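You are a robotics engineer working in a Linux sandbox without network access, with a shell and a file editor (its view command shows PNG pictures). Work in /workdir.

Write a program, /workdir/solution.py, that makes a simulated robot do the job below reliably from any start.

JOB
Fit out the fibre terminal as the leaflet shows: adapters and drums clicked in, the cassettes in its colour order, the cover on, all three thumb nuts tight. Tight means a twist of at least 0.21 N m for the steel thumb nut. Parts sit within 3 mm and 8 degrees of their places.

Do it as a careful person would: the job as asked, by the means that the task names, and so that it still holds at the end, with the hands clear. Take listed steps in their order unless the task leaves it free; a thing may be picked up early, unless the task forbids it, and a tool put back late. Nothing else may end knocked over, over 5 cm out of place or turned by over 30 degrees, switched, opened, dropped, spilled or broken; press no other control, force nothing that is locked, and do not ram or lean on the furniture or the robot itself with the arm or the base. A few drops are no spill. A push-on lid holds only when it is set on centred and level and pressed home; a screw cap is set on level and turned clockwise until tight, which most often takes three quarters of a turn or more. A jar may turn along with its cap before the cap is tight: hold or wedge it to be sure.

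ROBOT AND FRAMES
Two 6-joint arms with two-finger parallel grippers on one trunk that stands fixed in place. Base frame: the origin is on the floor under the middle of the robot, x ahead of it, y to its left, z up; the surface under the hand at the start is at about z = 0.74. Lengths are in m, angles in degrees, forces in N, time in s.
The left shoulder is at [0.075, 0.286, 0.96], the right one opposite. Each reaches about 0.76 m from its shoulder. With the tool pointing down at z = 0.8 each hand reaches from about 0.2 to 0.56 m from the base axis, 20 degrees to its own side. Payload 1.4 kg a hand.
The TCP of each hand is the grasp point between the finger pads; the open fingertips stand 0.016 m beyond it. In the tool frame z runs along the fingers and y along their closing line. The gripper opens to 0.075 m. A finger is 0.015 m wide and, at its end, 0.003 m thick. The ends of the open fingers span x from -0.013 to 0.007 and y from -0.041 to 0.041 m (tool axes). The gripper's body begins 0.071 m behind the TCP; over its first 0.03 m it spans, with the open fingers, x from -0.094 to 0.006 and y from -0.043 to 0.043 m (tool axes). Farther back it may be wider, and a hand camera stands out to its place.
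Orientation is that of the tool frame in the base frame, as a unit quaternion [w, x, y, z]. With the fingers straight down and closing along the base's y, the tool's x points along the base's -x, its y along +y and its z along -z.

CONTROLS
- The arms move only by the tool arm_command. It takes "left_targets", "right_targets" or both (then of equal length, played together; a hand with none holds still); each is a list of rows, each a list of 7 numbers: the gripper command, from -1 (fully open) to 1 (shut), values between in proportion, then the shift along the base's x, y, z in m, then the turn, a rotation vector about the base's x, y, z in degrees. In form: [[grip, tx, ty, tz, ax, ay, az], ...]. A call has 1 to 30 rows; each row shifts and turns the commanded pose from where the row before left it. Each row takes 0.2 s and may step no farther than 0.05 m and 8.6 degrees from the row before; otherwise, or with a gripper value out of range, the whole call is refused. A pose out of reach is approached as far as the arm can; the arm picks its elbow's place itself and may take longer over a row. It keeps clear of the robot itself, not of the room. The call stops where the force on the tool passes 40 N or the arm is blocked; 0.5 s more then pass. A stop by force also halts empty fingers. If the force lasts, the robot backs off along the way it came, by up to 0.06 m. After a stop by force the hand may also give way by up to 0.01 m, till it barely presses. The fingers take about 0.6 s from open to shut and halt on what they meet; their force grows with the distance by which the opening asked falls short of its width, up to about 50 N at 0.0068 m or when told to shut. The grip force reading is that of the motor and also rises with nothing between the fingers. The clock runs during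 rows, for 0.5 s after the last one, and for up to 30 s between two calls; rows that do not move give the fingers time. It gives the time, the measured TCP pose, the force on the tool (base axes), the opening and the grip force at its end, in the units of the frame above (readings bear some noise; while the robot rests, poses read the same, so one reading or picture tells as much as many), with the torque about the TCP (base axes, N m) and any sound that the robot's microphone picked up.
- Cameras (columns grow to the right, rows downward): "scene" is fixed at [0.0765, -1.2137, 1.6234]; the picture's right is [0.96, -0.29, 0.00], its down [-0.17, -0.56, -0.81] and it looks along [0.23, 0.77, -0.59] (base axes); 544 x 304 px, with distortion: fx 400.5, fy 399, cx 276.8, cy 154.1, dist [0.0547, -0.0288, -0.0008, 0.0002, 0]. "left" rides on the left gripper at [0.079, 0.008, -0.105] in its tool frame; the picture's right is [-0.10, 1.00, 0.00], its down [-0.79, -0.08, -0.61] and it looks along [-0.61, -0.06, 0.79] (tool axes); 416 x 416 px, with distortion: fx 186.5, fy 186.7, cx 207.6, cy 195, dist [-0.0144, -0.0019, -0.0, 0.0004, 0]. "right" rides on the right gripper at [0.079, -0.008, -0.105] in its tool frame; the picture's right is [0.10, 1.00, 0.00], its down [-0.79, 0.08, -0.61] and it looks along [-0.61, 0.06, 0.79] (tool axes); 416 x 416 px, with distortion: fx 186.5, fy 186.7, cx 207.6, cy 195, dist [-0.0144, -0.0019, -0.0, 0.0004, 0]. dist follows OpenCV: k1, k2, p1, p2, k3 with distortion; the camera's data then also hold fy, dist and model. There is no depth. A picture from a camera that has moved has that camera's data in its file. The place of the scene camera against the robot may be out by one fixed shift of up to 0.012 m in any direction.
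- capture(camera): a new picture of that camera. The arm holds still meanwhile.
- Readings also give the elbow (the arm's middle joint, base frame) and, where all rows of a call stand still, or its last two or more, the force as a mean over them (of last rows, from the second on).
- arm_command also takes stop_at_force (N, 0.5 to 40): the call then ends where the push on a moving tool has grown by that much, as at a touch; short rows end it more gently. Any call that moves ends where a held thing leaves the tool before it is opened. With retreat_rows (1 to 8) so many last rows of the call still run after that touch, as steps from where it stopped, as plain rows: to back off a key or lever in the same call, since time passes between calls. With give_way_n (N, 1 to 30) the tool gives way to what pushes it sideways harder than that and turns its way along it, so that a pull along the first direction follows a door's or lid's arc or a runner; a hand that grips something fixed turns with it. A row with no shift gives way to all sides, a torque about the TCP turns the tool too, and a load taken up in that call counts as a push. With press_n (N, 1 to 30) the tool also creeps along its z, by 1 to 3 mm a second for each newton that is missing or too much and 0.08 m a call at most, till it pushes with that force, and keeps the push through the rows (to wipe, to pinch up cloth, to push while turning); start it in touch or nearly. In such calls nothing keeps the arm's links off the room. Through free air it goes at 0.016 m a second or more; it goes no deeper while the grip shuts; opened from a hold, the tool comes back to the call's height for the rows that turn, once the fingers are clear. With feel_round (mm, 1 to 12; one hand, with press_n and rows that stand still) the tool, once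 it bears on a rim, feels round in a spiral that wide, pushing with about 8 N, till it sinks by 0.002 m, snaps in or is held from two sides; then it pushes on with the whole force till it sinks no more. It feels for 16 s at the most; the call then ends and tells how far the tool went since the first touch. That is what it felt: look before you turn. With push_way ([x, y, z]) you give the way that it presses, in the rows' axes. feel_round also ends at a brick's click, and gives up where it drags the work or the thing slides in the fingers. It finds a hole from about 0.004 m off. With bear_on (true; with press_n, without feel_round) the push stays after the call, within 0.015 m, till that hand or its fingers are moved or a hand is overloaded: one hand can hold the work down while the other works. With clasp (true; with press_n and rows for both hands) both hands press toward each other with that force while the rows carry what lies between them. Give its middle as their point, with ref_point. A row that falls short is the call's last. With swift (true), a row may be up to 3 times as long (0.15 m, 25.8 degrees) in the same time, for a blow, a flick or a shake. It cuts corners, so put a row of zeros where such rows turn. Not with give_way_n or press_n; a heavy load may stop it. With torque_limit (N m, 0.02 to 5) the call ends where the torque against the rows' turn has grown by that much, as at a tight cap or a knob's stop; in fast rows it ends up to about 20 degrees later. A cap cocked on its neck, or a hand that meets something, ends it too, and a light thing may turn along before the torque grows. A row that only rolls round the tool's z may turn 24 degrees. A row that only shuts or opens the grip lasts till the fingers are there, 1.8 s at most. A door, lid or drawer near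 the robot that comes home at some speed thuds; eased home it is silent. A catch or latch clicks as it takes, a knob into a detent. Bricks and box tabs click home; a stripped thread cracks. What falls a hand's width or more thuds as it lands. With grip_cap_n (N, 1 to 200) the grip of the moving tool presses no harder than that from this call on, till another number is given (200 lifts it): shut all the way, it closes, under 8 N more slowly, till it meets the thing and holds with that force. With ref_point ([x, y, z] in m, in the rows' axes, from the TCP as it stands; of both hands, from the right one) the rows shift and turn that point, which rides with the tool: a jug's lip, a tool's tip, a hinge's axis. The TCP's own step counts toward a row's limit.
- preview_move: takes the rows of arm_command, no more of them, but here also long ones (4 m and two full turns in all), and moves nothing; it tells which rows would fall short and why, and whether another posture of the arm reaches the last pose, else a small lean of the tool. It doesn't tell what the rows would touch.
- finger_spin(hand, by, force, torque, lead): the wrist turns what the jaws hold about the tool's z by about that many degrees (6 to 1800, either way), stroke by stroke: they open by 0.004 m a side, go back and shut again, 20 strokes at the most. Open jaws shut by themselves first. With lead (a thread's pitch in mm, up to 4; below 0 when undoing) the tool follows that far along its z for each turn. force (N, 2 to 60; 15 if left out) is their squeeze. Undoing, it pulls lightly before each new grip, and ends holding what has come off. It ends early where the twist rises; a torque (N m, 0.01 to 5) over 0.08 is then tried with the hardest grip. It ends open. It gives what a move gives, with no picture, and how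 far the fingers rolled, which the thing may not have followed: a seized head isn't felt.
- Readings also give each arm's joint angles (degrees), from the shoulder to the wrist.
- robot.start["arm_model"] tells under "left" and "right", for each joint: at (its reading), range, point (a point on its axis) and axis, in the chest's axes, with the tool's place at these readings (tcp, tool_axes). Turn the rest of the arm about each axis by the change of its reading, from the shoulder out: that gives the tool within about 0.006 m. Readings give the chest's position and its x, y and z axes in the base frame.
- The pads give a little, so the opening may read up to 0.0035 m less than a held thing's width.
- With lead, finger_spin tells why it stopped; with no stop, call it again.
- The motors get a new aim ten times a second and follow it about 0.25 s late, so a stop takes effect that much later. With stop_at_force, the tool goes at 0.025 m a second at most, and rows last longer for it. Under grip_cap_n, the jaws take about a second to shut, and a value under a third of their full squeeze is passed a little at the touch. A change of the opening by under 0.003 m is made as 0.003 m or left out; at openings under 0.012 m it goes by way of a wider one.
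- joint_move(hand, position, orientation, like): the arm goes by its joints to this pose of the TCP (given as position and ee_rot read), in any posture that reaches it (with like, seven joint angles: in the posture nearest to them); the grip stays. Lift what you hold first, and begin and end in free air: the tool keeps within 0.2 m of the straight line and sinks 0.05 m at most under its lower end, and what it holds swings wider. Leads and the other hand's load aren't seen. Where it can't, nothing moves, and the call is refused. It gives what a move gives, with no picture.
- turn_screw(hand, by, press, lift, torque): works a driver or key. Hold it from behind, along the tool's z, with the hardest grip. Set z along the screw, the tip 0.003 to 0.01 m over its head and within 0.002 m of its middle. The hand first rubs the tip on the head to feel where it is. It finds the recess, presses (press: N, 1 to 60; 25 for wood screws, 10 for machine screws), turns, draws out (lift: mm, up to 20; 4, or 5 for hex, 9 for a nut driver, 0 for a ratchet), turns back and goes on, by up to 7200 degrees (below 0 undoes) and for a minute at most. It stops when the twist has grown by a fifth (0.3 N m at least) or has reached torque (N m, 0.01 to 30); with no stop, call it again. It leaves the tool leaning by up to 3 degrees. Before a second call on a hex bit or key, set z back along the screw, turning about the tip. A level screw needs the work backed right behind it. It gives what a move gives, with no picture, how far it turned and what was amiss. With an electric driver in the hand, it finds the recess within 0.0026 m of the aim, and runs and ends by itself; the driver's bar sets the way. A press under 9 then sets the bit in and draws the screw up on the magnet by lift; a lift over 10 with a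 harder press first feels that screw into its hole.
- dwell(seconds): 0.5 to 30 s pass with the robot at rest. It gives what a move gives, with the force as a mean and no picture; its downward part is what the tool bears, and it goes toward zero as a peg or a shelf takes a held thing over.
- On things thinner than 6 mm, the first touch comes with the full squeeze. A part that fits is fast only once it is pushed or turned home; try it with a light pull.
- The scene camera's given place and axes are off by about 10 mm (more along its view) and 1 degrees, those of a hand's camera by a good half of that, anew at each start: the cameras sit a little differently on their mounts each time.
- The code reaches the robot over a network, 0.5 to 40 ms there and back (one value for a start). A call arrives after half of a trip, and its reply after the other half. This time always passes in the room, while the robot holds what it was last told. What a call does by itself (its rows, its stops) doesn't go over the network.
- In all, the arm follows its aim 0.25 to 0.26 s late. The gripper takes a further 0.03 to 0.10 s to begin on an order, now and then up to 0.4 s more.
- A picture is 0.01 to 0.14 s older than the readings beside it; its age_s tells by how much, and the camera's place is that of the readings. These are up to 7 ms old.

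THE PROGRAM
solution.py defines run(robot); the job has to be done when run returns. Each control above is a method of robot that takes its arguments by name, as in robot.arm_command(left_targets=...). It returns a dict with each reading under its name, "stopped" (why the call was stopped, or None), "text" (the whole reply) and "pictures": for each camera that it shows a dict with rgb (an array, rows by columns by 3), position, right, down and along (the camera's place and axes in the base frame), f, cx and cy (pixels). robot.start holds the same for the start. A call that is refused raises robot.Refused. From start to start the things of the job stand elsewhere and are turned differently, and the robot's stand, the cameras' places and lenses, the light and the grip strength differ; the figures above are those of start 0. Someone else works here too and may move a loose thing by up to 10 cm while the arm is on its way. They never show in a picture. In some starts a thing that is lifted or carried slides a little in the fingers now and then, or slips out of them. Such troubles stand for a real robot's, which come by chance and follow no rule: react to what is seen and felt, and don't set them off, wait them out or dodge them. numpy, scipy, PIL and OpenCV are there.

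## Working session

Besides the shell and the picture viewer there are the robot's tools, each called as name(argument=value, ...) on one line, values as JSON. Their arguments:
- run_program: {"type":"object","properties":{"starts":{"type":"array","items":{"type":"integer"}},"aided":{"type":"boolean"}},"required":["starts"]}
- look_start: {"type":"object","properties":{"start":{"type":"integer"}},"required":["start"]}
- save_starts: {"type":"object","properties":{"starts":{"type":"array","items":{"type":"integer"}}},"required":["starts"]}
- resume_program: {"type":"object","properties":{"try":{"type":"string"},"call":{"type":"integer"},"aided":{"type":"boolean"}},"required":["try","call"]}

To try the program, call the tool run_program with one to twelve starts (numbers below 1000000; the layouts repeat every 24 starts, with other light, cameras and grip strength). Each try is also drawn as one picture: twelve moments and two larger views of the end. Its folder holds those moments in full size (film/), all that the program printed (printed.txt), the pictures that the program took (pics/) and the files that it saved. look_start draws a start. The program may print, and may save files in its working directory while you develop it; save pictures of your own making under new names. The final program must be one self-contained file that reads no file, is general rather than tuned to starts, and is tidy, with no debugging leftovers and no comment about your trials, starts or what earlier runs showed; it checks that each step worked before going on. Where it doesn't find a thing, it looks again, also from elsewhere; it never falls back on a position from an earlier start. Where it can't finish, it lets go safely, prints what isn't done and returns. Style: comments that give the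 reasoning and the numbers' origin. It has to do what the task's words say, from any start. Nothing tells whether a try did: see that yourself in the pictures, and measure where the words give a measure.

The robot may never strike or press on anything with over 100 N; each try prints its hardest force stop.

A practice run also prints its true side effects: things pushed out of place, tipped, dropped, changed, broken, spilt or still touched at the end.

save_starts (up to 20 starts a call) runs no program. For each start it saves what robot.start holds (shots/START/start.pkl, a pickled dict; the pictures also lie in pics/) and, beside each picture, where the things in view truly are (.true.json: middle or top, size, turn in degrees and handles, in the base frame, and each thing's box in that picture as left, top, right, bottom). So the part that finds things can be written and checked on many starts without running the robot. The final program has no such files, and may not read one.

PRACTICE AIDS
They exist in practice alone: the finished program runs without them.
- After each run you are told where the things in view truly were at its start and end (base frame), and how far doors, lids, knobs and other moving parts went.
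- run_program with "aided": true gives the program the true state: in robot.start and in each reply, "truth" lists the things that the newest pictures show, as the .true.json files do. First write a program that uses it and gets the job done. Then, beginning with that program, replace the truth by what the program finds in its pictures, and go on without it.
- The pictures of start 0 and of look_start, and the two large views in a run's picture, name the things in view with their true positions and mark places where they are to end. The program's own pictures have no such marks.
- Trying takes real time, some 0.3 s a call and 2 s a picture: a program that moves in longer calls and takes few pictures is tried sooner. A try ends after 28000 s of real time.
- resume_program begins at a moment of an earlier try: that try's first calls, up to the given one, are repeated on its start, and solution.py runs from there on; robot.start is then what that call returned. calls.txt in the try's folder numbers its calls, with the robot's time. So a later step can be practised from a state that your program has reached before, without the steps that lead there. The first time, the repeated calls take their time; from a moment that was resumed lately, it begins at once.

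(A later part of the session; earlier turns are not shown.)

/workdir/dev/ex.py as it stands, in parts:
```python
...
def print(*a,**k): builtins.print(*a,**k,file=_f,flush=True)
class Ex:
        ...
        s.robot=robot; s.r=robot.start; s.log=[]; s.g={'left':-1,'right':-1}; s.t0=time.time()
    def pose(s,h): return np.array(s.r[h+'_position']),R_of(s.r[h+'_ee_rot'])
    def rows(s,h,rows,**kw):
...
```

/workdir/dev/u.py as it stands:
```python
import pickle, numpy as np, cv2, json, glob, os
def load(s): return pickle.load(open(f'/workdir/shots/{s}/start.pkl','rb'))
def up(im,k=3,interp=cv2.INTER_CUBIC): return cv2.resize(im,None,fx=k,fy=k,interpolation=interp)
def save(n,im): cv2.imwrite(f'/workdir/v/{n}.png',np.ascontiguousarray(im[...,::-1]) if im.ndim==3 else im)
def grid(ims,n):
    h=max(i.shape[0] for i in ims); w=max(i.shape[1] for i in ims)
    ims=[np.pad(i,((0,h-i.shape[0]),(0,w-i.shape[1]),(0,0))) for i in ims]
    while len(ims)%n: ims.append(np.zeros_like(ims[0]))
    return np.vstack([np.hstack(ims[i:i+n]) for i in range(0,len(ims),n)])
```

View /workdir/v/a.png

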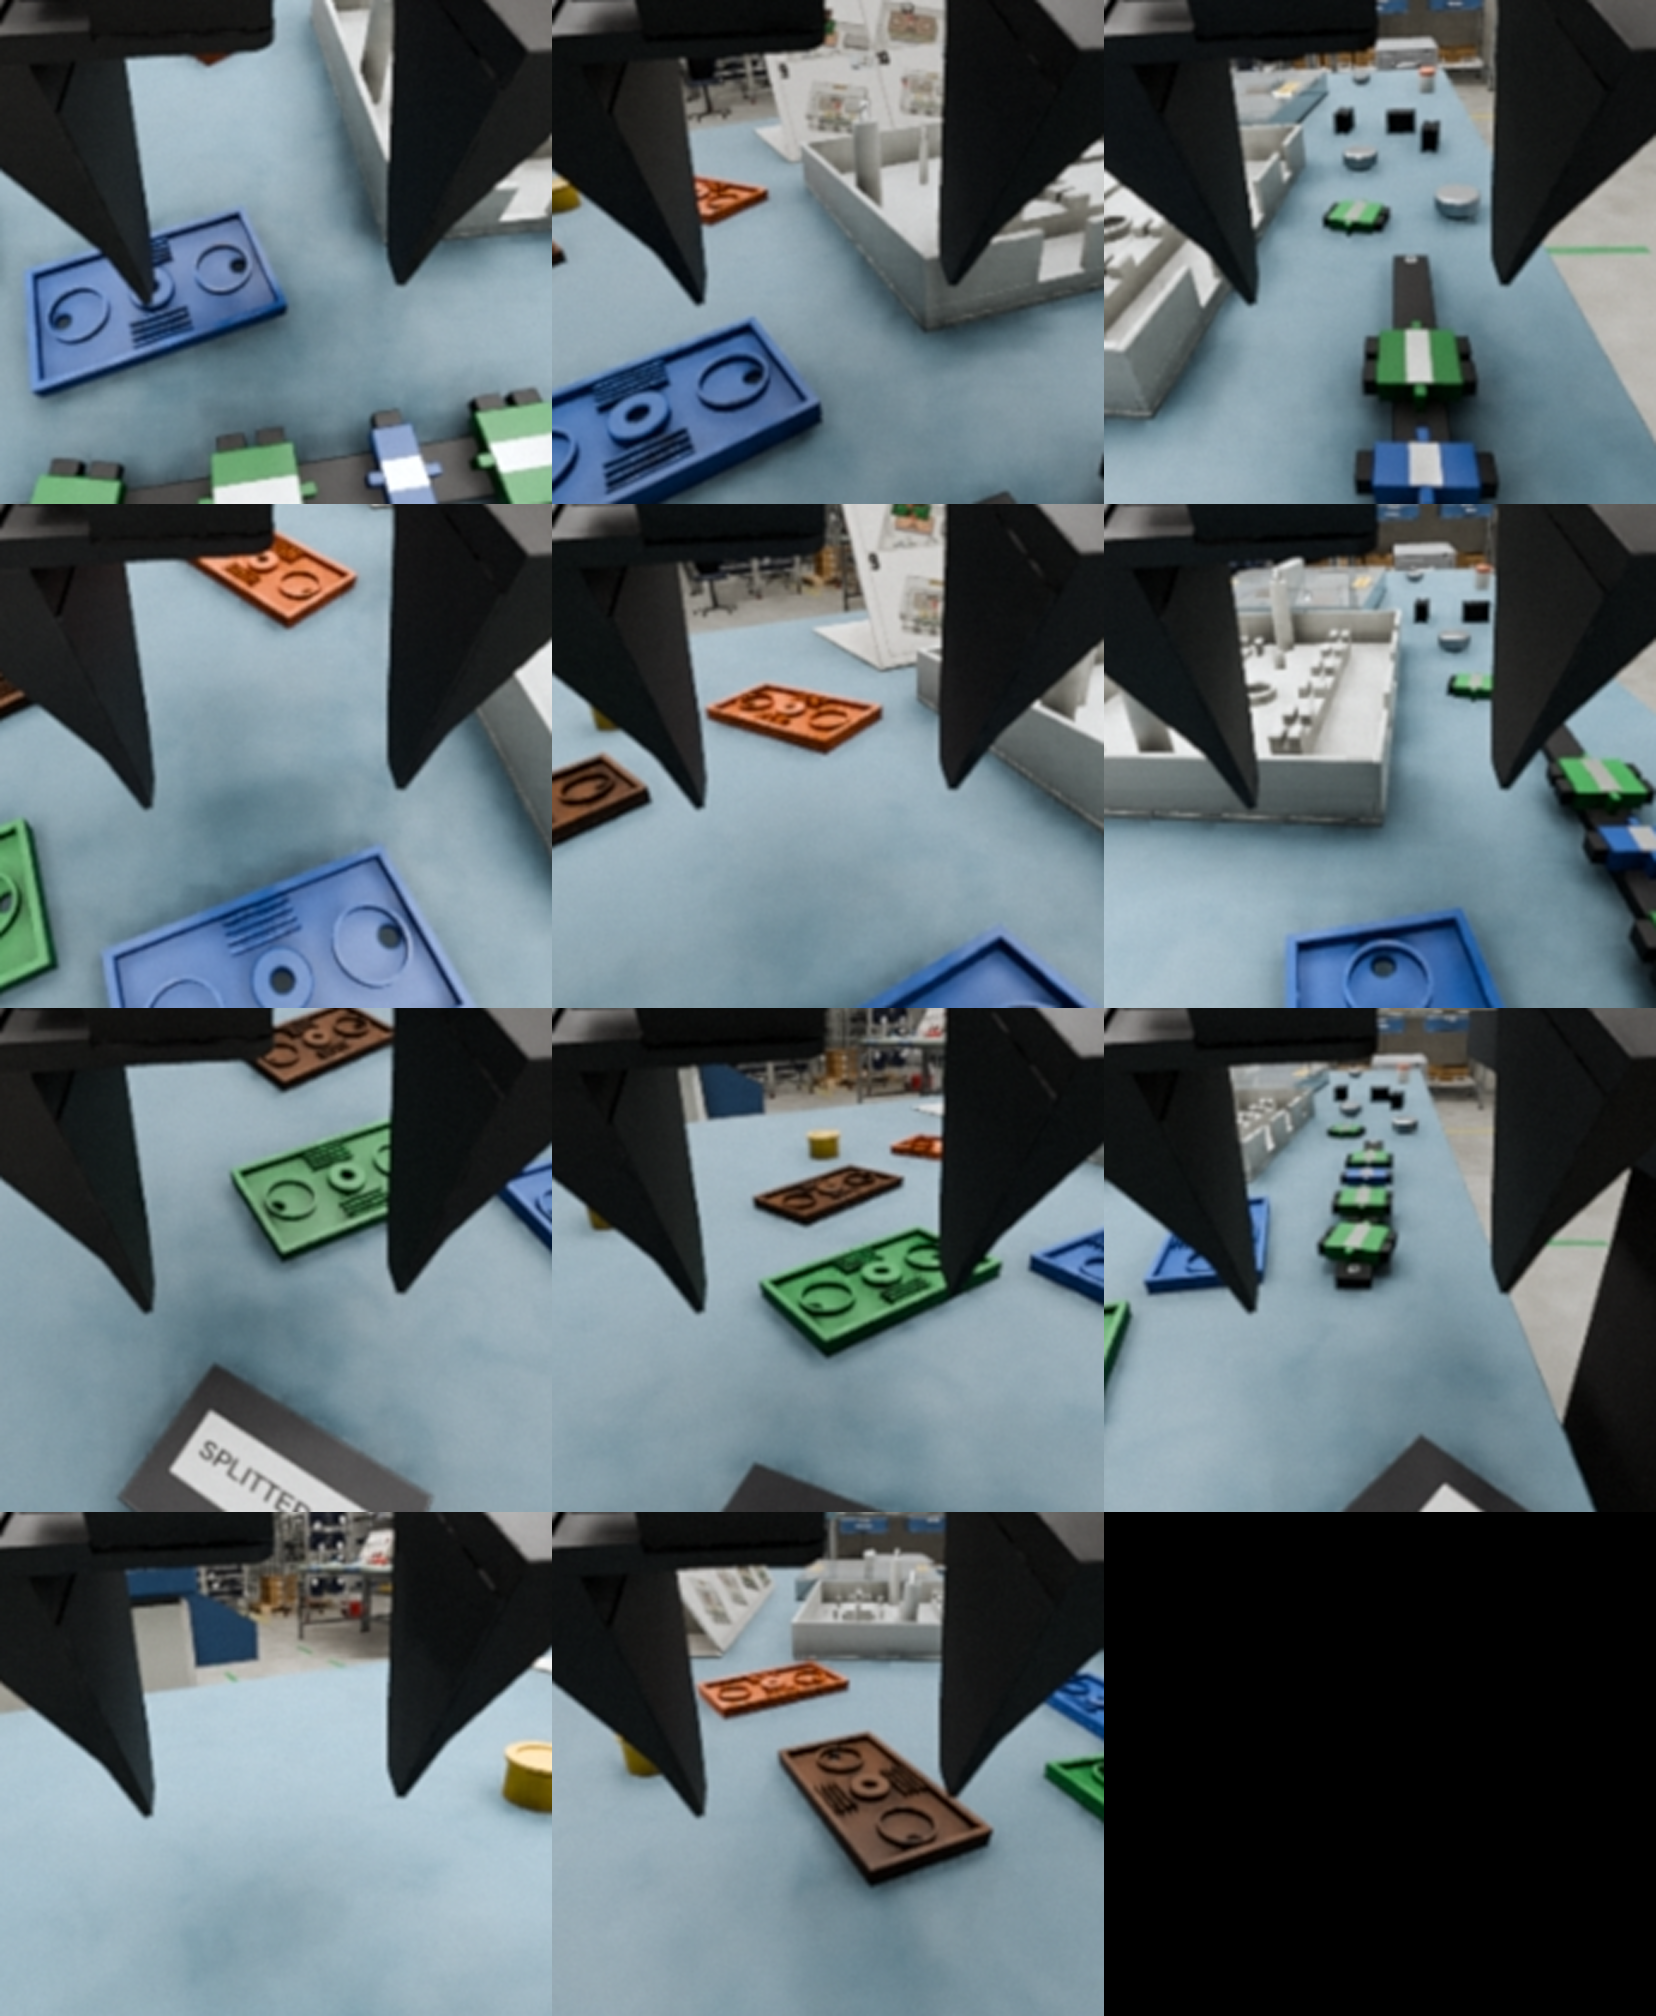

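View /workdir/v/b.png

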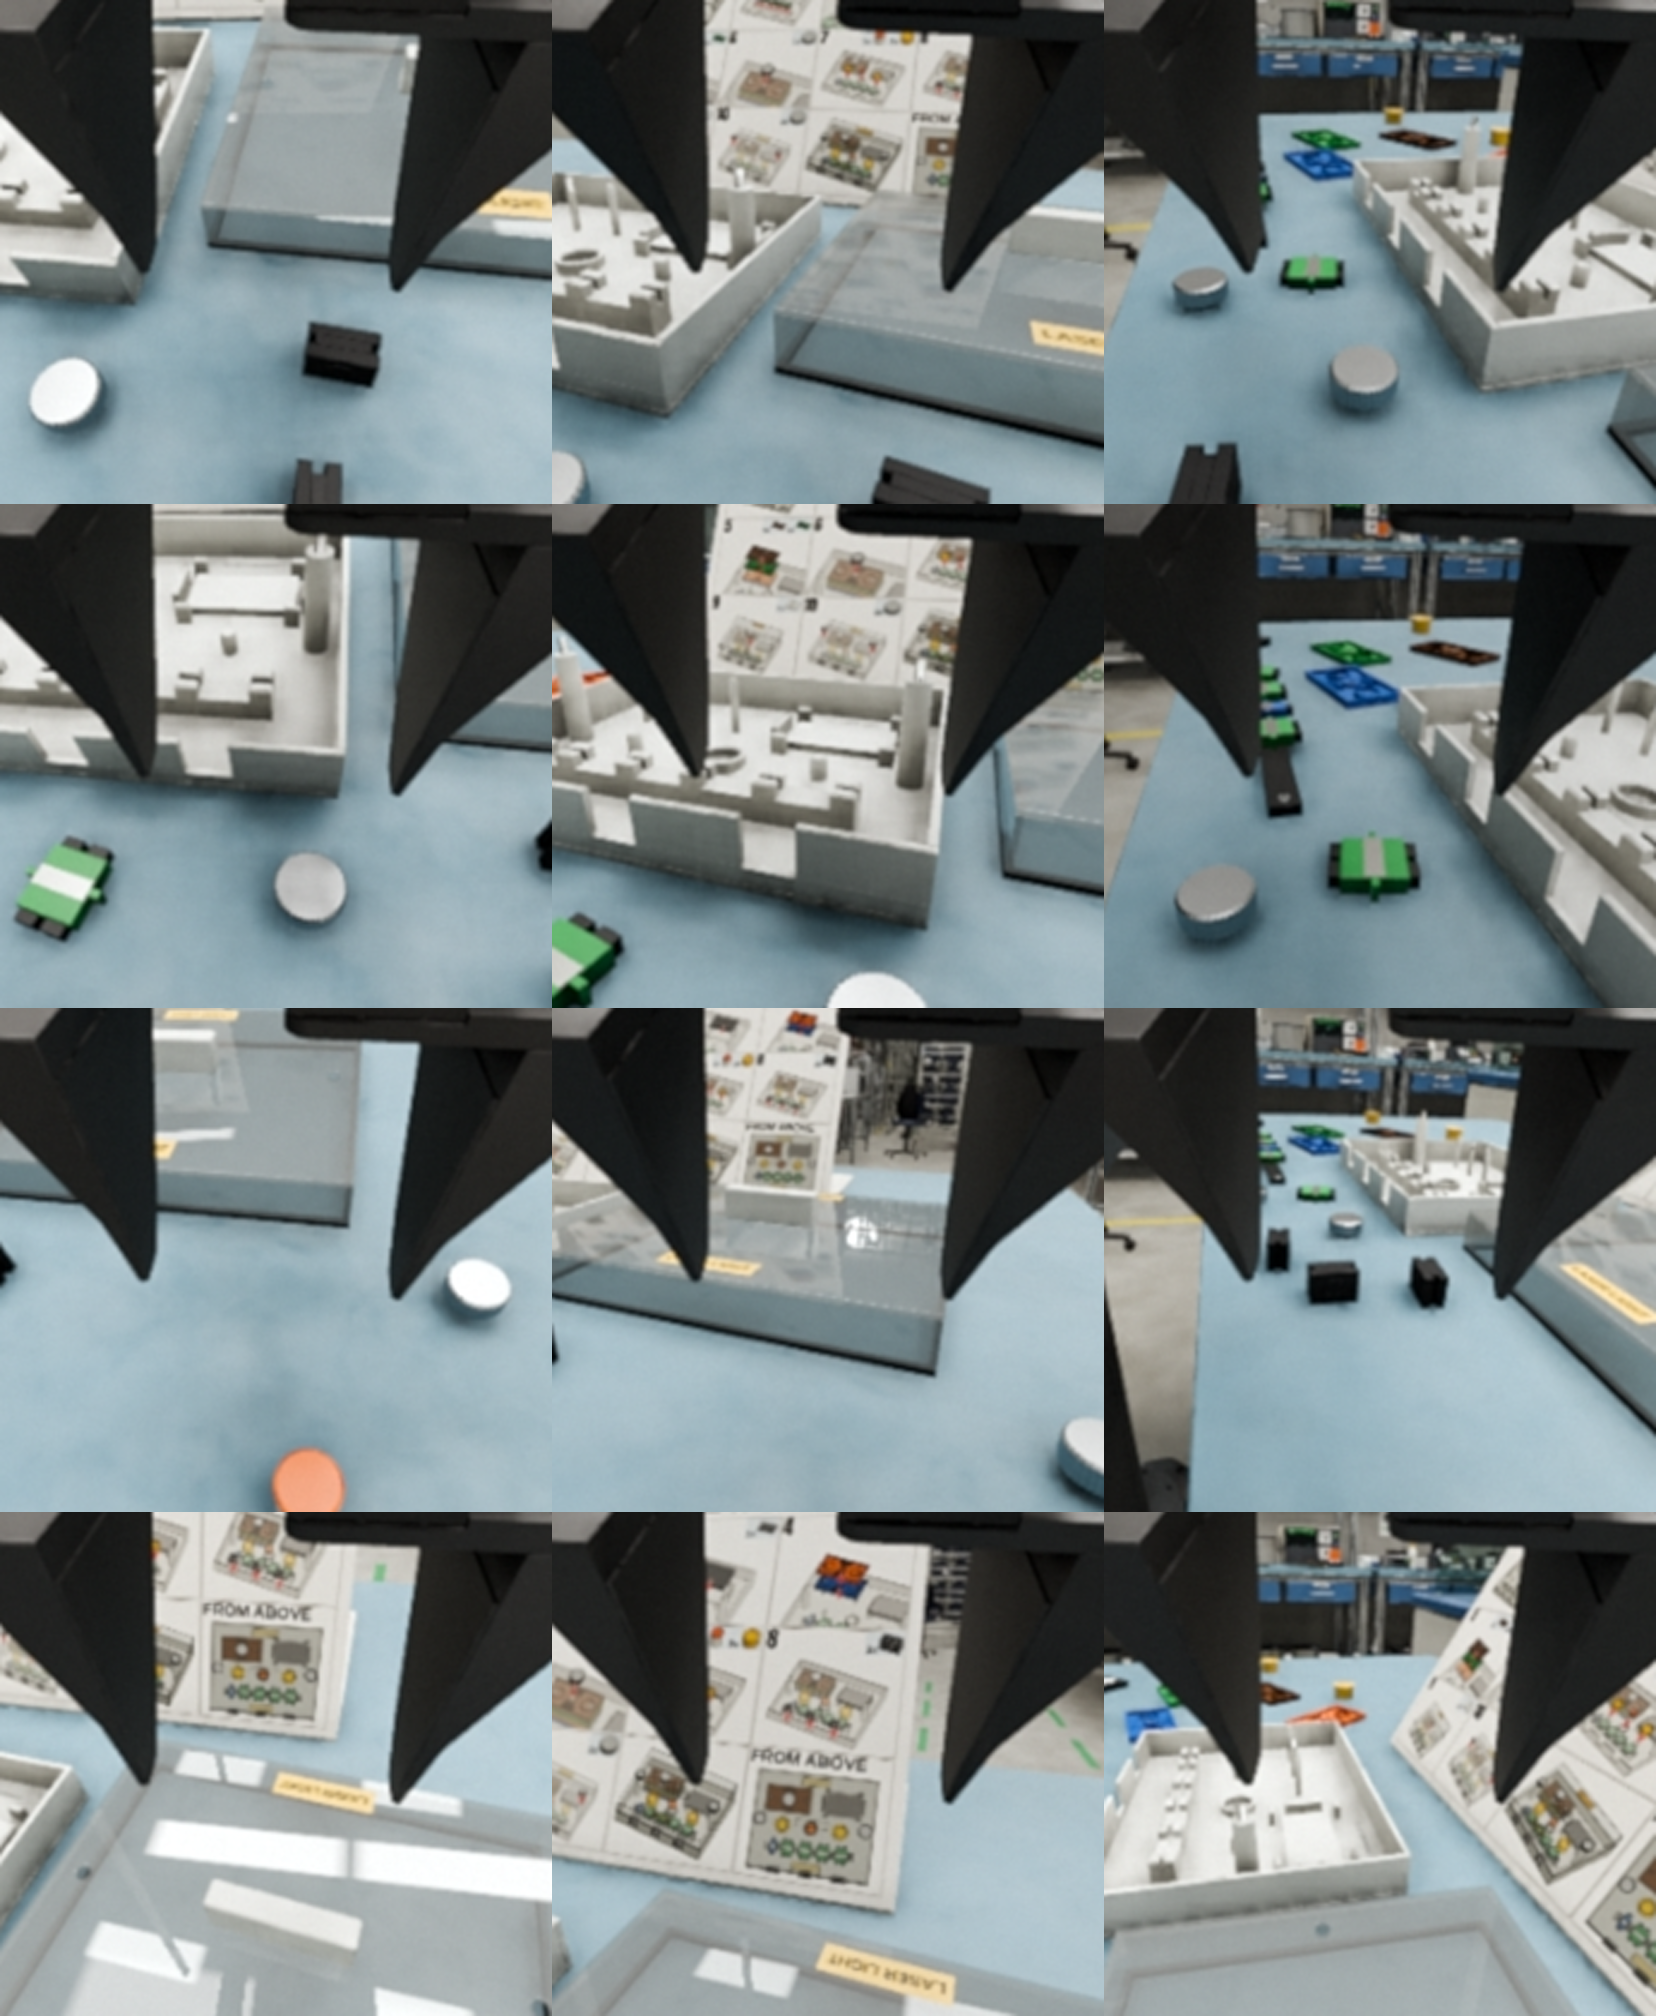

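View /workdir/v/c.png

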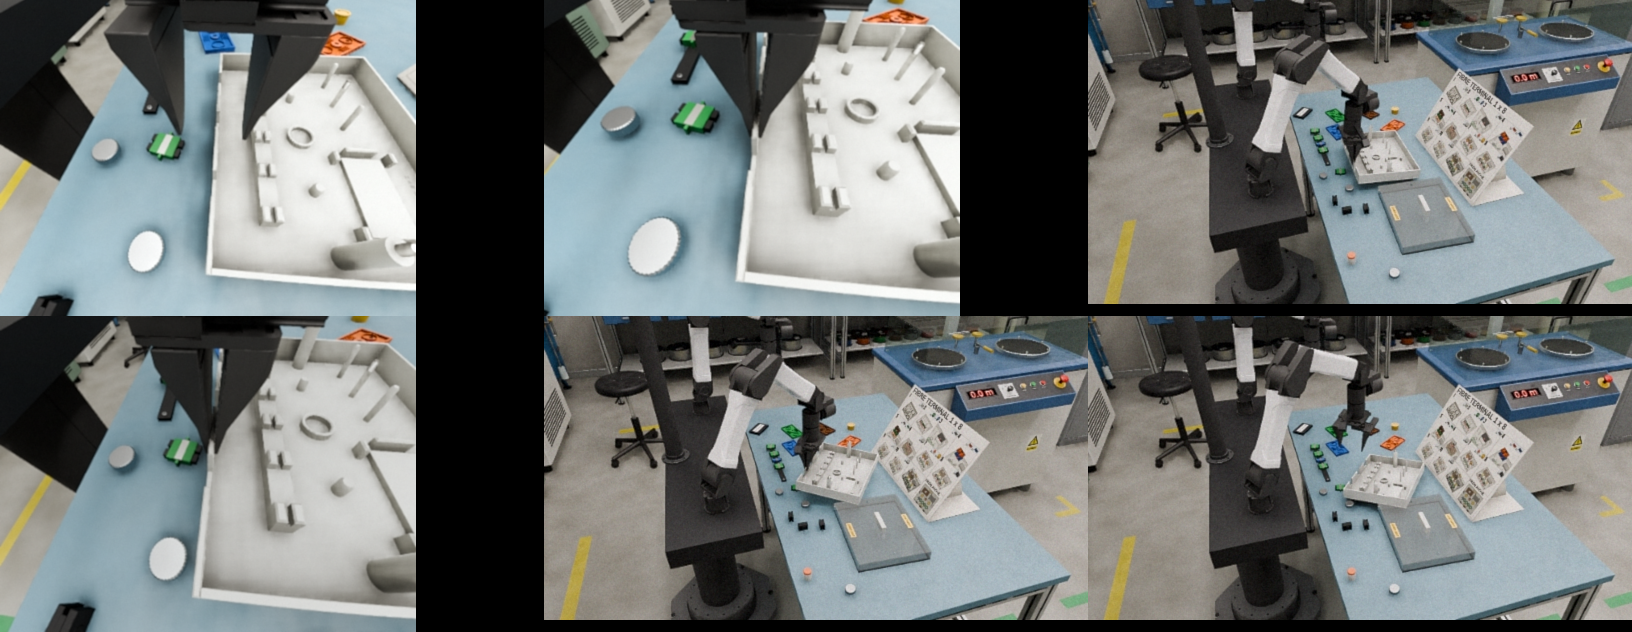

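```bash
cd /workdir
cd dev; cat > geo.py <<'E'
import numpy as np, cv2
from scipy.ndimage import uniform_filter1d
def rotv(v): return cv2.Rodrigues(np.asarray(v,float))[0]
def logR(R): return cv2.Rodrigues(np.ascontiguousarray(R))[0].ravel()
def Rz(a): return rotv([0,0,np.radians(a)])
def Ry(a): return rotv([0,np.radians(a),0])
def Rx(a): return rotv([np.radians(a),0,0])
def frame(p=(0,0,0),R=None):
    T=np.eye(4); T[:3,3]=p
    if R is not None: T[:3,:3]=R
    return T
def inv(T): return frame(-T[:3,:3].T@T[:3,3],T[:3,:3].T)
def app(T,P): return np.asarray(P)@T[:3,:3].T+T[:3,3]
def nudge(T,d): return T@frame(d[:3],rotv(d[3:]))
def diff(A,B):
    D=inv(A)@B; return np.r_[D[:3,3],logR(D[:3,:3])]
def camT(pic): 
    M=np.array([pic['right'],pic['down'],pic['along']]).T; u,_,v=np.linalg.svd(M)
    return frame(pic['position'],u@v)
class Shot:
    def __init__(s,pic):
        s.rgb=pic['rgb']; s.T=camT(pic); s.f=np.array([pic['f'],pic['fy']]); s.c=np.array([pic['cx'],pic['cy']]); s.k=np.array(pic['dist'],float)
        s.im=cv2.GaussianBlur(s.rgb.astype(np.float32),(0,0),.6); s.h,s.w=s.rgb.shape[:2]
    def px(s,P):
        z=np.maximum(P[...,2],1e-3); x=P[...,0]/z; y=P[...,1]/z; r=np.minimum(x*x+y*y,4); k=s.k
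        g=1+k[0]*r+k[1]*r*r
        return np.stack([x*g+2*k[2]*x*y+k[3]*(r+2*x*x),y*g+2*k[3]*x*y+k[2]*(r+2*y*y)],-1)*s.f+s.c
    def ray(s,uv):
        uv=np.asarray(uv,float); n=cv2.undistortPoints(uv.reshape(-1,1,2),np.array([[s.f[0],0,s.c[0]],[0,s.f[1],s.c[1]],[0,0,1]]),s.k).reshape(-1,2)
        return np.c_[n,np.ones(len(n))].reshape(uv.shape[:-1]+(3,))
    def at(s,uv,im=None):
        uv=uv.astype(np.float32)
        return cv2.remap(s.im if im is None else im,uv[...,0],uv[...,1],cv2.INTER_CUBIC,borderMode=cv2.BORDER_REPLICATE)
class Model:
    """boxes: x0,x1,y0,y1,z0,z1 ; tubes: x,y,r_out,r_in,z0,z1 ; lines: painted edges (mm)"""
    def __init__(s,boxes=(),tubes=(),lines=(),step=2.,counts=None):
        s.B=np.array(boxes,float).reshape(-1,6)/1e3; s.C=np.array(tubes,float).reshape(-1,6)/1e3
        P=[];D=[];E=[]; s.counts=[]
        def cnt(L):
            n=counts[len(s.counts)] if counts else max(2,int(round(L*1e3/step))); s.counts.append(n); return n
        def seg(a,b):
            L=np.linalg.norm(b-a); n=cnt(L); P.append(a+(b-a)*((np.arange(n)+.5)/n)[:,None]); D.append(np.tile((b-a)/L,(n,1))); E.append(np.full(n,len(E)))
        for b in s.B:
            b=b.reshape(3,2)
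            for ax in range(3):
                u,v=(ax+1)%3,(ax+2)%3
                for i in (0,1):
                    for j in (0,1):
                        a=np.zeros(3); a[u]=b[u,i]; a[v]=b[v,j]; c=a.copy(); a[ax]=b[ax,0]; c[ax]=b[ax,1]; seg(a,c)
        for x,y,ro,ri,z0,z1 in s.C:
            for r in (ro,ri):
                if r>0:
                    for z in (z0,z1):
                        n=cnt(max(2*np.pi*r,.008*step)); a=np.arange(n)*2*np.pi/n
                        P.append(np.c_[x+r*np.cos(a),y+r*np.sin(a),np.full(n,z)]); D.append(np.c_[-np.sin(a),np.cos(a),0*a]); E.append(np.full(n,len(E)))
        ne=sum(map(len,P))
        for l in np.array(lines,float).reshape(-1,2,3)/1e3: seg(l[0],l[1])
        s.P=np.vstack(P); s.D=np.vstack(D); s.E=np.concatenate(E)
        u=np.where(abs(s.D[:,2:])>.9,[1.,0,0],[0,0,1.]); v=np.cross(s.D,u)
        q=sum(s.inside(s.P+2e-4*(a*u+b*v)).astype(int) for a in (-1,1) for b in (-1,1))
        s.real=(q%2==1)|(np.arange(len(q))>=ne); s.convex=q==1
        s.sn=[cnt(c[5]-c[4]) for c in s.C]; s.ne=len(E)
    def inside(s,P):
        p=P[:,None]; B,C=s.B,s.C
        r=np.hypot(p[...,0]-C[:,0],p[...,1]-C[:,1])
        return ((p>B[:,0::2])&(p<B[:,1::2])).all(2).any(1)|((r<C[:,2])&(r>=C[:,3])&(p[...,2]>C[:,4])&(p[...,2]<C[:,5])).any(1)
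    def blocks(s,eye,P,grow=-1e-4):
        d=P-eye; d=np.where(abs(d)<1e-9,1e-9,d); hit=np.zeros(len(P),bool)
        if len(s.B):
            a=(s.B[:,0::2]-grow-eye)/d[:,None]; b=(s.B[:,1::2]+grow-eye)/d[:,None]
            hit|=(np.maximum(np.minimum(a,b).max(2),0)<np.minimum(np.maximum(a,b).min(2),1)).any(1)
        if len(s.C):
            C=s.C; o=eye[:2]-C[:,:2]; A=(d[:,:2]**2).sum(1)[:,None]; Bq=d[:,:2]@o.T; oo=(o*o).sum(1)
            disc=Bq*Bq-A*(oo-(C[:,2]+grow)**2); rt=np.sqrt(np.maximum(disc,0))
            a=(C[:,4]-grow-eye[2])/d[:,2:]; b=(C[:,5]+grow-eye[2])/d[:,2:]
            t0=np.maximum(np.maximum((-Bq-rt)/A,np.minimum(a,b)),0); t1=np.minimum(np.minimum((-Bq+rt)/A,np.maximum(a,b)),1)
            r2=np.maximum(oo+2*Bq*t0+A*t0*t0,oo+2*Bq*t1+A*t1*t1)
            hit|=((t0<t1)&(r2>np.maximum(C[:,3]-grow,0)**2*(C[:,3]>0))).any(1)
        return hit
    def all_edges(s,eye):
        P=[s.P];D=[s.D];E=[s.E];real=[s.real]
        for i,((x,y,r,_,z0,z1),n) in enumerate(zip(s.C,s.sn)):
            o=eye[:2]-[x,y]; a=np.arctan2(o[1],o[0]); b=np.arccos(min(1,r/np.hypot(*o)))
            for j,t in enumerate((a-b,a+b)):
                P.append(np.c_[np.full(n,x+r*np.cos(t)),np.full(n,y+r*np.sin(t)),z0+(z1-z0)*(np.arange(n)+.5)/n]); D.append(np.tile([0,0,1.],(n,1))); E.append(np.full(n,s.ne+2*i+j)); real.append(np.ones(n,bool))
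        return np.vstack(P),np.vstack(D),np.concatenate(E),np.concatenate(real)
    def edges(s,eye):
        P,D,E,real=s.all_edges(eye); i=np.flatnonzero(real); i=i[~s.blocks(eye,P[i])]
        return P[i],D[i],E[i],i
def normals(shot,T,P,D):
    uv=shot.px(app(T,P)); t=shot.px(app(T,P+1e-3*D))-uv; L=np.linalg.norm(t,axis=1)+1e-9
    return uv,np.c_[-t[:,1],t[:,0]]/L[:,None],L
def profiles(shot,uv,n,E,R,smooth=3):
    o=np.arange(-R-.5,R+.51,.5); v=shot.at(uv[:,None]+n[:,None]*o[:,None]); g=v[:,2:]-v[:,:-2]
    if smooth>1:
        acc=g.copy(); c=np.ones(len(g))
        for k in range(1,smooth//2+1):
            m=(E[k:]==E[:-k]); acc[k:]+=g[:-k]*m[:,None,None]; acc[:-k]+=g[k:]*m[:,None,None]; c[k:]+=m; c[:-k]+=m
        g=acc/c[:,None,None]
    return o[1:-1],np.sqrt((g*g).mean(2))
def pick(o,g,sig,floor=2.):
    pk=(g[:,1:-1]>=g[:,:-2])&(g[:,1:-1]>g[:,2:])&(g[:,1:-1]>floor)
    sc=pk*np.sqrt(g[:,1:-1])*np.exp(-.5*(o[1:-1]/sig)**2); j=sc.argmax(1)+1; i=np.arange(len(g))
    a,b,c=g[i,j-1],g[i,j],g[i,j+1]; d=o[j]+.25*(a-c)/np.minimum(a-2*b+c,-1e-6)
    ok=sc.max(1)>0
    return np.where(ok,d,0),np.where(ok,b,0)
def jac(shot,T,P,n):
    Q=app(T,P); z=Q[:,2:]; m=n*shot.f/z; a=np.c_[m,-(m*Q[:,:2]).sum(1,keepdims=True)/z]@T[:3,:3]
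    return np.c_[a,np.cross(P,a)]
def usable(shot,T,P,mask=None):
    Q=app(T,P); uv=shot.px(Q); ok=(Q[:,2]>.02)&(uv>3).all(1)&(uv<[shot.w-4,shot.h-4]).all(1)
    if mask is not None: ok[ok]=~mask[uv[ok,1].round().astype(int),uv[ok,0].round().astype(int)]
    return ok
def fit(shot,model,T,radii=(10,7,5,3,2,2),mask=None,prior=None):
    T0=T
    for R in radii:
        P,D,E,_=model.edges(inv(T)[:3,3]); ok=usable(shot,T,P,mask); P,D,E=P[ok],D[ok],E[ok]
        uv,n,L=normals(shot,T,P,D); o,g=profiles(shot,uv,n,E,R); d,st=pick(o,g,R*.6); Jm=jac(shot,T,P,n)
        w0=np.minimum(st,25)/25*np.minimum(L*2,1.5); x=np.zeros(6)
        for it in range(5):
            r=d-Jm@x; w=w0/(1+(r/(R*.2 if it else R*.6))**2)**1.5
            H=Jm.T@(Jm*w[:,None]); b=Jm.T@(w*d)
            Pm=np.diag(1/np.array([.05]*3+[.3]*3)**2) if prior is None else prior
            x=np.linalg.solve(H+Pm,b+Pm@diff(T,T0))
        T=nudge(T,x)
    return T,np.mean((abs(r)<.8)&(st>0)),np.median(abs(r[st>0]))
def overlay(shot,items,k=3,mask=None,rad=1):
    im=cv2.resize(shot.rgb,None,fx=k,fy=k,interpolation=cv2.INTER_CUBIC)
    for model,T in items:
        P=model.edges(inv(T)[:3,3])[0]; P=P[usable(shot,T,P,mask)]
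        for u in (shot.px(app(T,P))+.5)*k-.5: cv2.circle(im,(int(u[0]*16),int(u[1]*16)),int(rad*12),(255,0,0),-1,cv2.LINE_AA,4)
    return im
E
cat > t1.py <<'E'
from u import *; from geo import *
np.set_printoptions(precision=2,suppress=True,linewidth=150)
def shell(h=33,t=3,f=4):
    return [[-130,130,-105,105,0,f],[-130,-130+t,-105,105,0,h],[130-t,130,-105,105,0,h],[-130,130,105-t,105,0,h]]+[[a,b,-105,-105+t,0,h] for a,b in ((-130,-82),(-58,-12),(12,58),(82,130))]+[[-130,130,-105,-105+t,0,12]]
M=Model(shell())
W=frame([.488,-.126,.74],Rz(-92))
out=[];res=[]
for run in ('004_start0','004_start24'):
  L=pickle.load(open(f'../runs/{run}/log.pkl','rb'))
  for l in L:
    s=Shot(l['pic']); mask=cv2.dilate((s.im.max(2)<75).astype('u1'),np.ones((7,7)))>0
    T0=inv(s.T)@W
    best=None
    for rx in (-3,0,3):
      for ry in (-3,0,3):
        r=fit(s,M,frame(R=Rx(rx)@Ry(ry))@T0,(12,10,7,5,3,2,2),mask)
        if best is None or r[1]>best[1]: best=r
    T,q,m=best
    d=diff(s.T,W@inv(T)); print(d[:3]*1e3,np.degrees(d[3:]),round(q,2),round(m,2))
    out.append(overlay(s,[(M,T)],2,mask)[::-1,::-1][360:]); res.append((l,T))
pickle.dump(res,open('h0.pkl','wb'))
save('a',grid([out[i] for i in (1,8,11,14)],2))
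E
time python3 t1.py
```

```text
[-29.63  59.88  20.66] [13.37  5.63  5.05] 0.65 0.18
[-2.06  0.37 -3.89] [0.14 1.35 1.81] 0.7 0.31
[17.5  20.91 -1.48] [ 4.71 -1.54 -0.4 ] 0.6 0.31
[-3.67 -2.85 -0.99] [0.05 1.59 1.88] 0.75 0.29
[ 28.46 -43.96 -19.44] [-13.41  -7.03  -0.54] 0.68 0.44
[-5.18 -0.09  2.98] [0.67 1.57 2.12] 0.93 0.4
[-23.37 -51.63 -10.76] [-15.9    7.56   0.87] 0.74 0.35
[ 20.43 -32.1  -11.47] [-10.51  -6.47  -0.78] 0.78 0.38
[-6.32 -5.23 -0.82] [-0.08  1.72  1.57] 0.76 0.41
[-4.37 -4.75 -1.24] [-0.47  1.91  1.73] 0.7 0.37
[-0.25 -9.65 -1.69] [-2.31  1.34  1.56] 0.79 0.35
[  1.28 -10.5   -2.26] [-2.64  0.65  1.53] 0.88 0.32
[ 3.75 -8.59  2.23] [-1.8   0.72  1.24] 0.81 0.31
[-7.97 -2.67 -1.55] [-0.24  2.75  2.61] 0.73 0.27
[-4.73  4.89  1.12] [1.14 1.19 1.87] 0.79 0.34
[0.62 4.77 2.07] [1.89 0.15 0.71] 0.73 0.25
[-4.58  1.17 -2.85] [-1.03  1.62  1.48] 0.83 0.25
[-6.32  2.61 -2.69] [-0.36  2.05  1.72] 0.85 0.21
[ 5.69 14.19 -3.86] [ 1.7  -0.08  0.36] 0.78 0.35
[-6.21  4.38 -3.12] [0.15 1.84 1.56] 0.83 0.26
[ 50.1  -97.32   0.42] [-22.66 -10.64  -0.13] 0.86 0.35
[-5.88  3.61 -0.22] [-0.11  1.41  1.62] 0.99 0.22
[-4.45  4.17 -0.67] [0.07 1.52 1.13] 0.83 0.37
[ 0.16 -0.36  0.58] [-0.22  0.8   0.01] 0.85 0.29
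[-7.3   0.32 -2.49] [-0.09  1.77  1.11] 0.87 0.29
[-1.39  1.58 -3.43] [-0.42  1.15  0.85] 0.87 0.37
[-3.7  -2.03 -2.95] [-2.3   1.38  1.16] 0.84 0.19
[-6.91 -2.95 -9.31] [-2.41  1.05  1.39] 0.76 0.18
[-1.02 -2.34 -0.53] [-2.24  0.5   0.6 ] 0.97 0.28
[-5.71  2.78 -1.98] [-0.22  1.91  1.54] 0.86 0.23
[-1.43  6.42 -1.45] [0.51 0.53 0.83] 0.95 0.25
[ 0.51  7.9  -2.83] [1.45 0.07 0.14] 0.87 0.23
real	0m12.865s
user	0m12.623s
sys	0m0.284s
```

View /workdir/v/a.png

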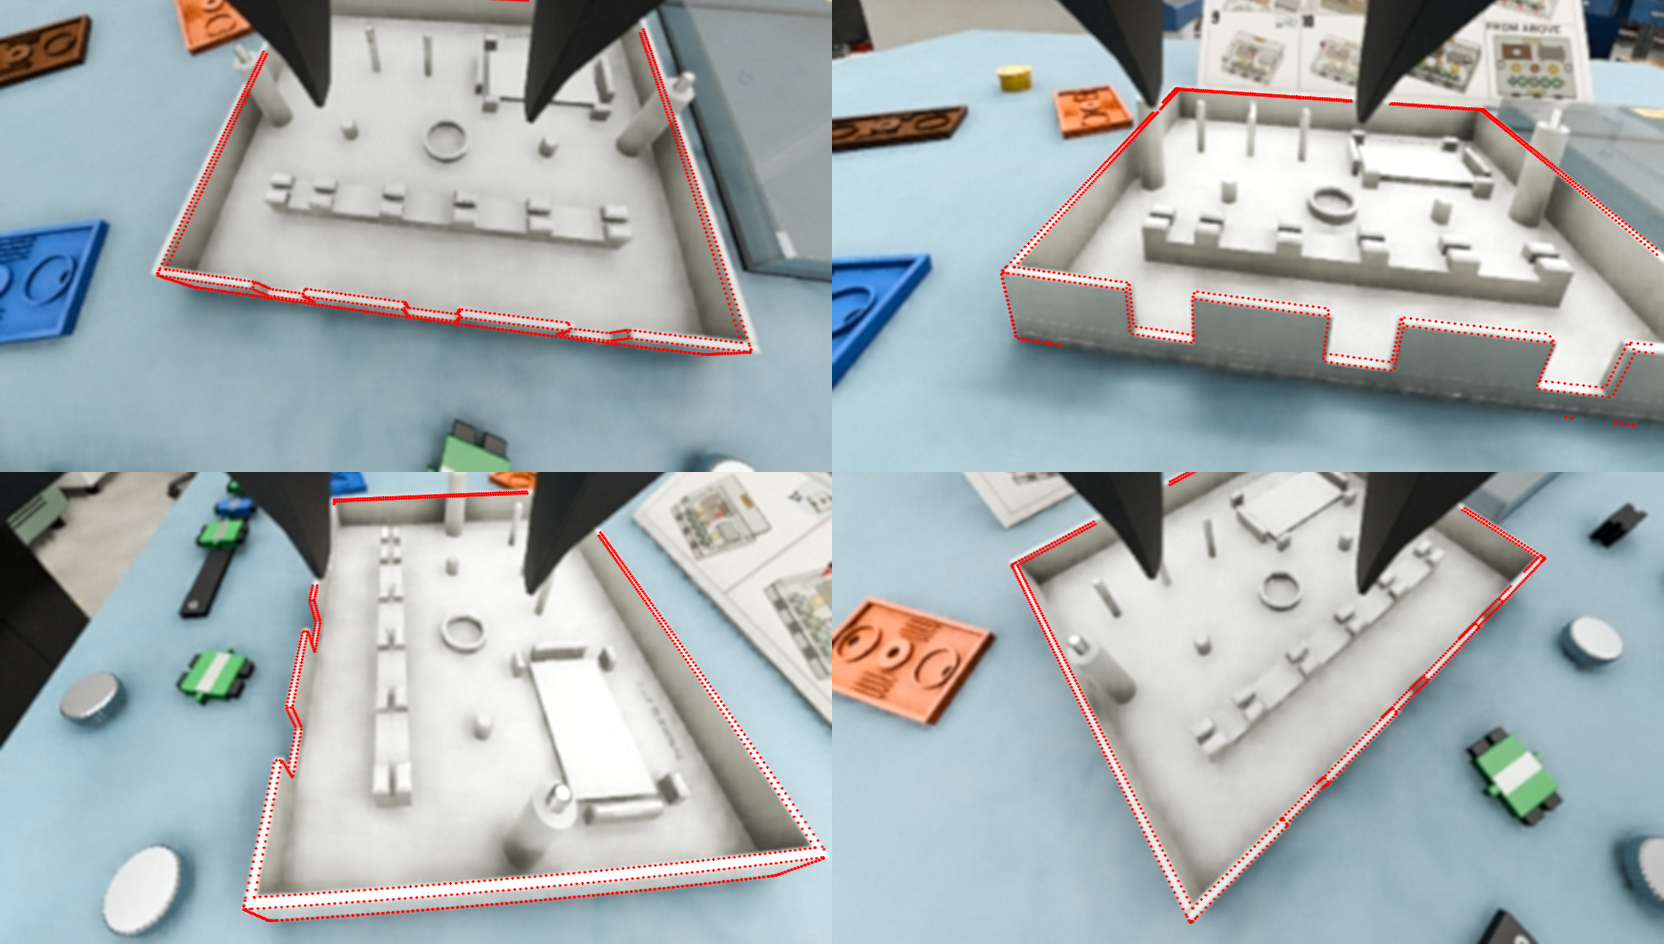

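```bash
cd /workdir/dev; cat >> u.py <<'E'
def rect(shot,T,o,ex,ey,w,h,k):
    """plane picture: o = mm point at top-left, ex/ey unit dirs, w,h mm, k px/mm"""
    from geo import app
    X,Y=np.meshgrid(np.arange(int(w*k))/k,np.arange(int(h*k))/k)
    P=(np.array(o)+X[...,None]*np.array(ex)+Y[...,None]*np.array(ey))/1e3
    uv=shot.px(app(T,P)); im=shot.at(uv,shot.rgb).astype(float)
    im[(uv<0).any(-1)|(uv>415).any(-1)]=np.nan
    return im
def ruled(im,x0,y0,k,sy=-1,step=10):
    im=np.nan_to_num(im).clip(0,255).astype('u1').copy(); h,w=im.shape[:2]
    for x in range(-200,200,step):
        u=int(round((x-x0)*k))
        if 0<=u<w:
            cv2.putText(im,str(x),(u-8,10),0,.35,(200,0,0))
            for y in range(-200,200,step):
                v=int(round((y-y0)*k*sy))
                if 0<=v<h: cv2.circle(im,(u,v),1,(255,0,0),-1); cv2.putText(im,str(y),(0,v+3),0,.35,(0,0,200))
    return im
E
cat > t2.py <<'E'
from u import *; from geo import *
res=pickle.load(open('h0.pkl','rb'))
good=[3,8,9,10,11,12,14,15,17,19,21,22,24,25,26,28,29,30,31]
def ortho(z,x0,y0,w,h,k):
    ims=[]
    for i in good:
        l,T=res[i]; im=rect(Shot(l['pic']),T,[x0,y0,z],[1,0,0],[0,-1,0],w,h,k); im[im.max(2)<70]=np.nan; ims.append(im)
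    return ruled((np.nanmean(ims,0)-120)*2.2,x0,y0,k)
save('a',grid([ortho(4,-135,110,270,190,5),ortho(22,-100,-25,200,45,6.7)],1))
l,T=res[8]; s=Shot(l['pic'])
save('b',grid([ruled(rect(s,T,[-135,y,z1],[1,0,0],[0,0,-1],270,z1+5,5),-135,z1,5) for y,z1 in ((-55,30),(0,80),(58,55))],1))
E
python3 t2.py 2>/dev/null
```

```text
(no output)
```

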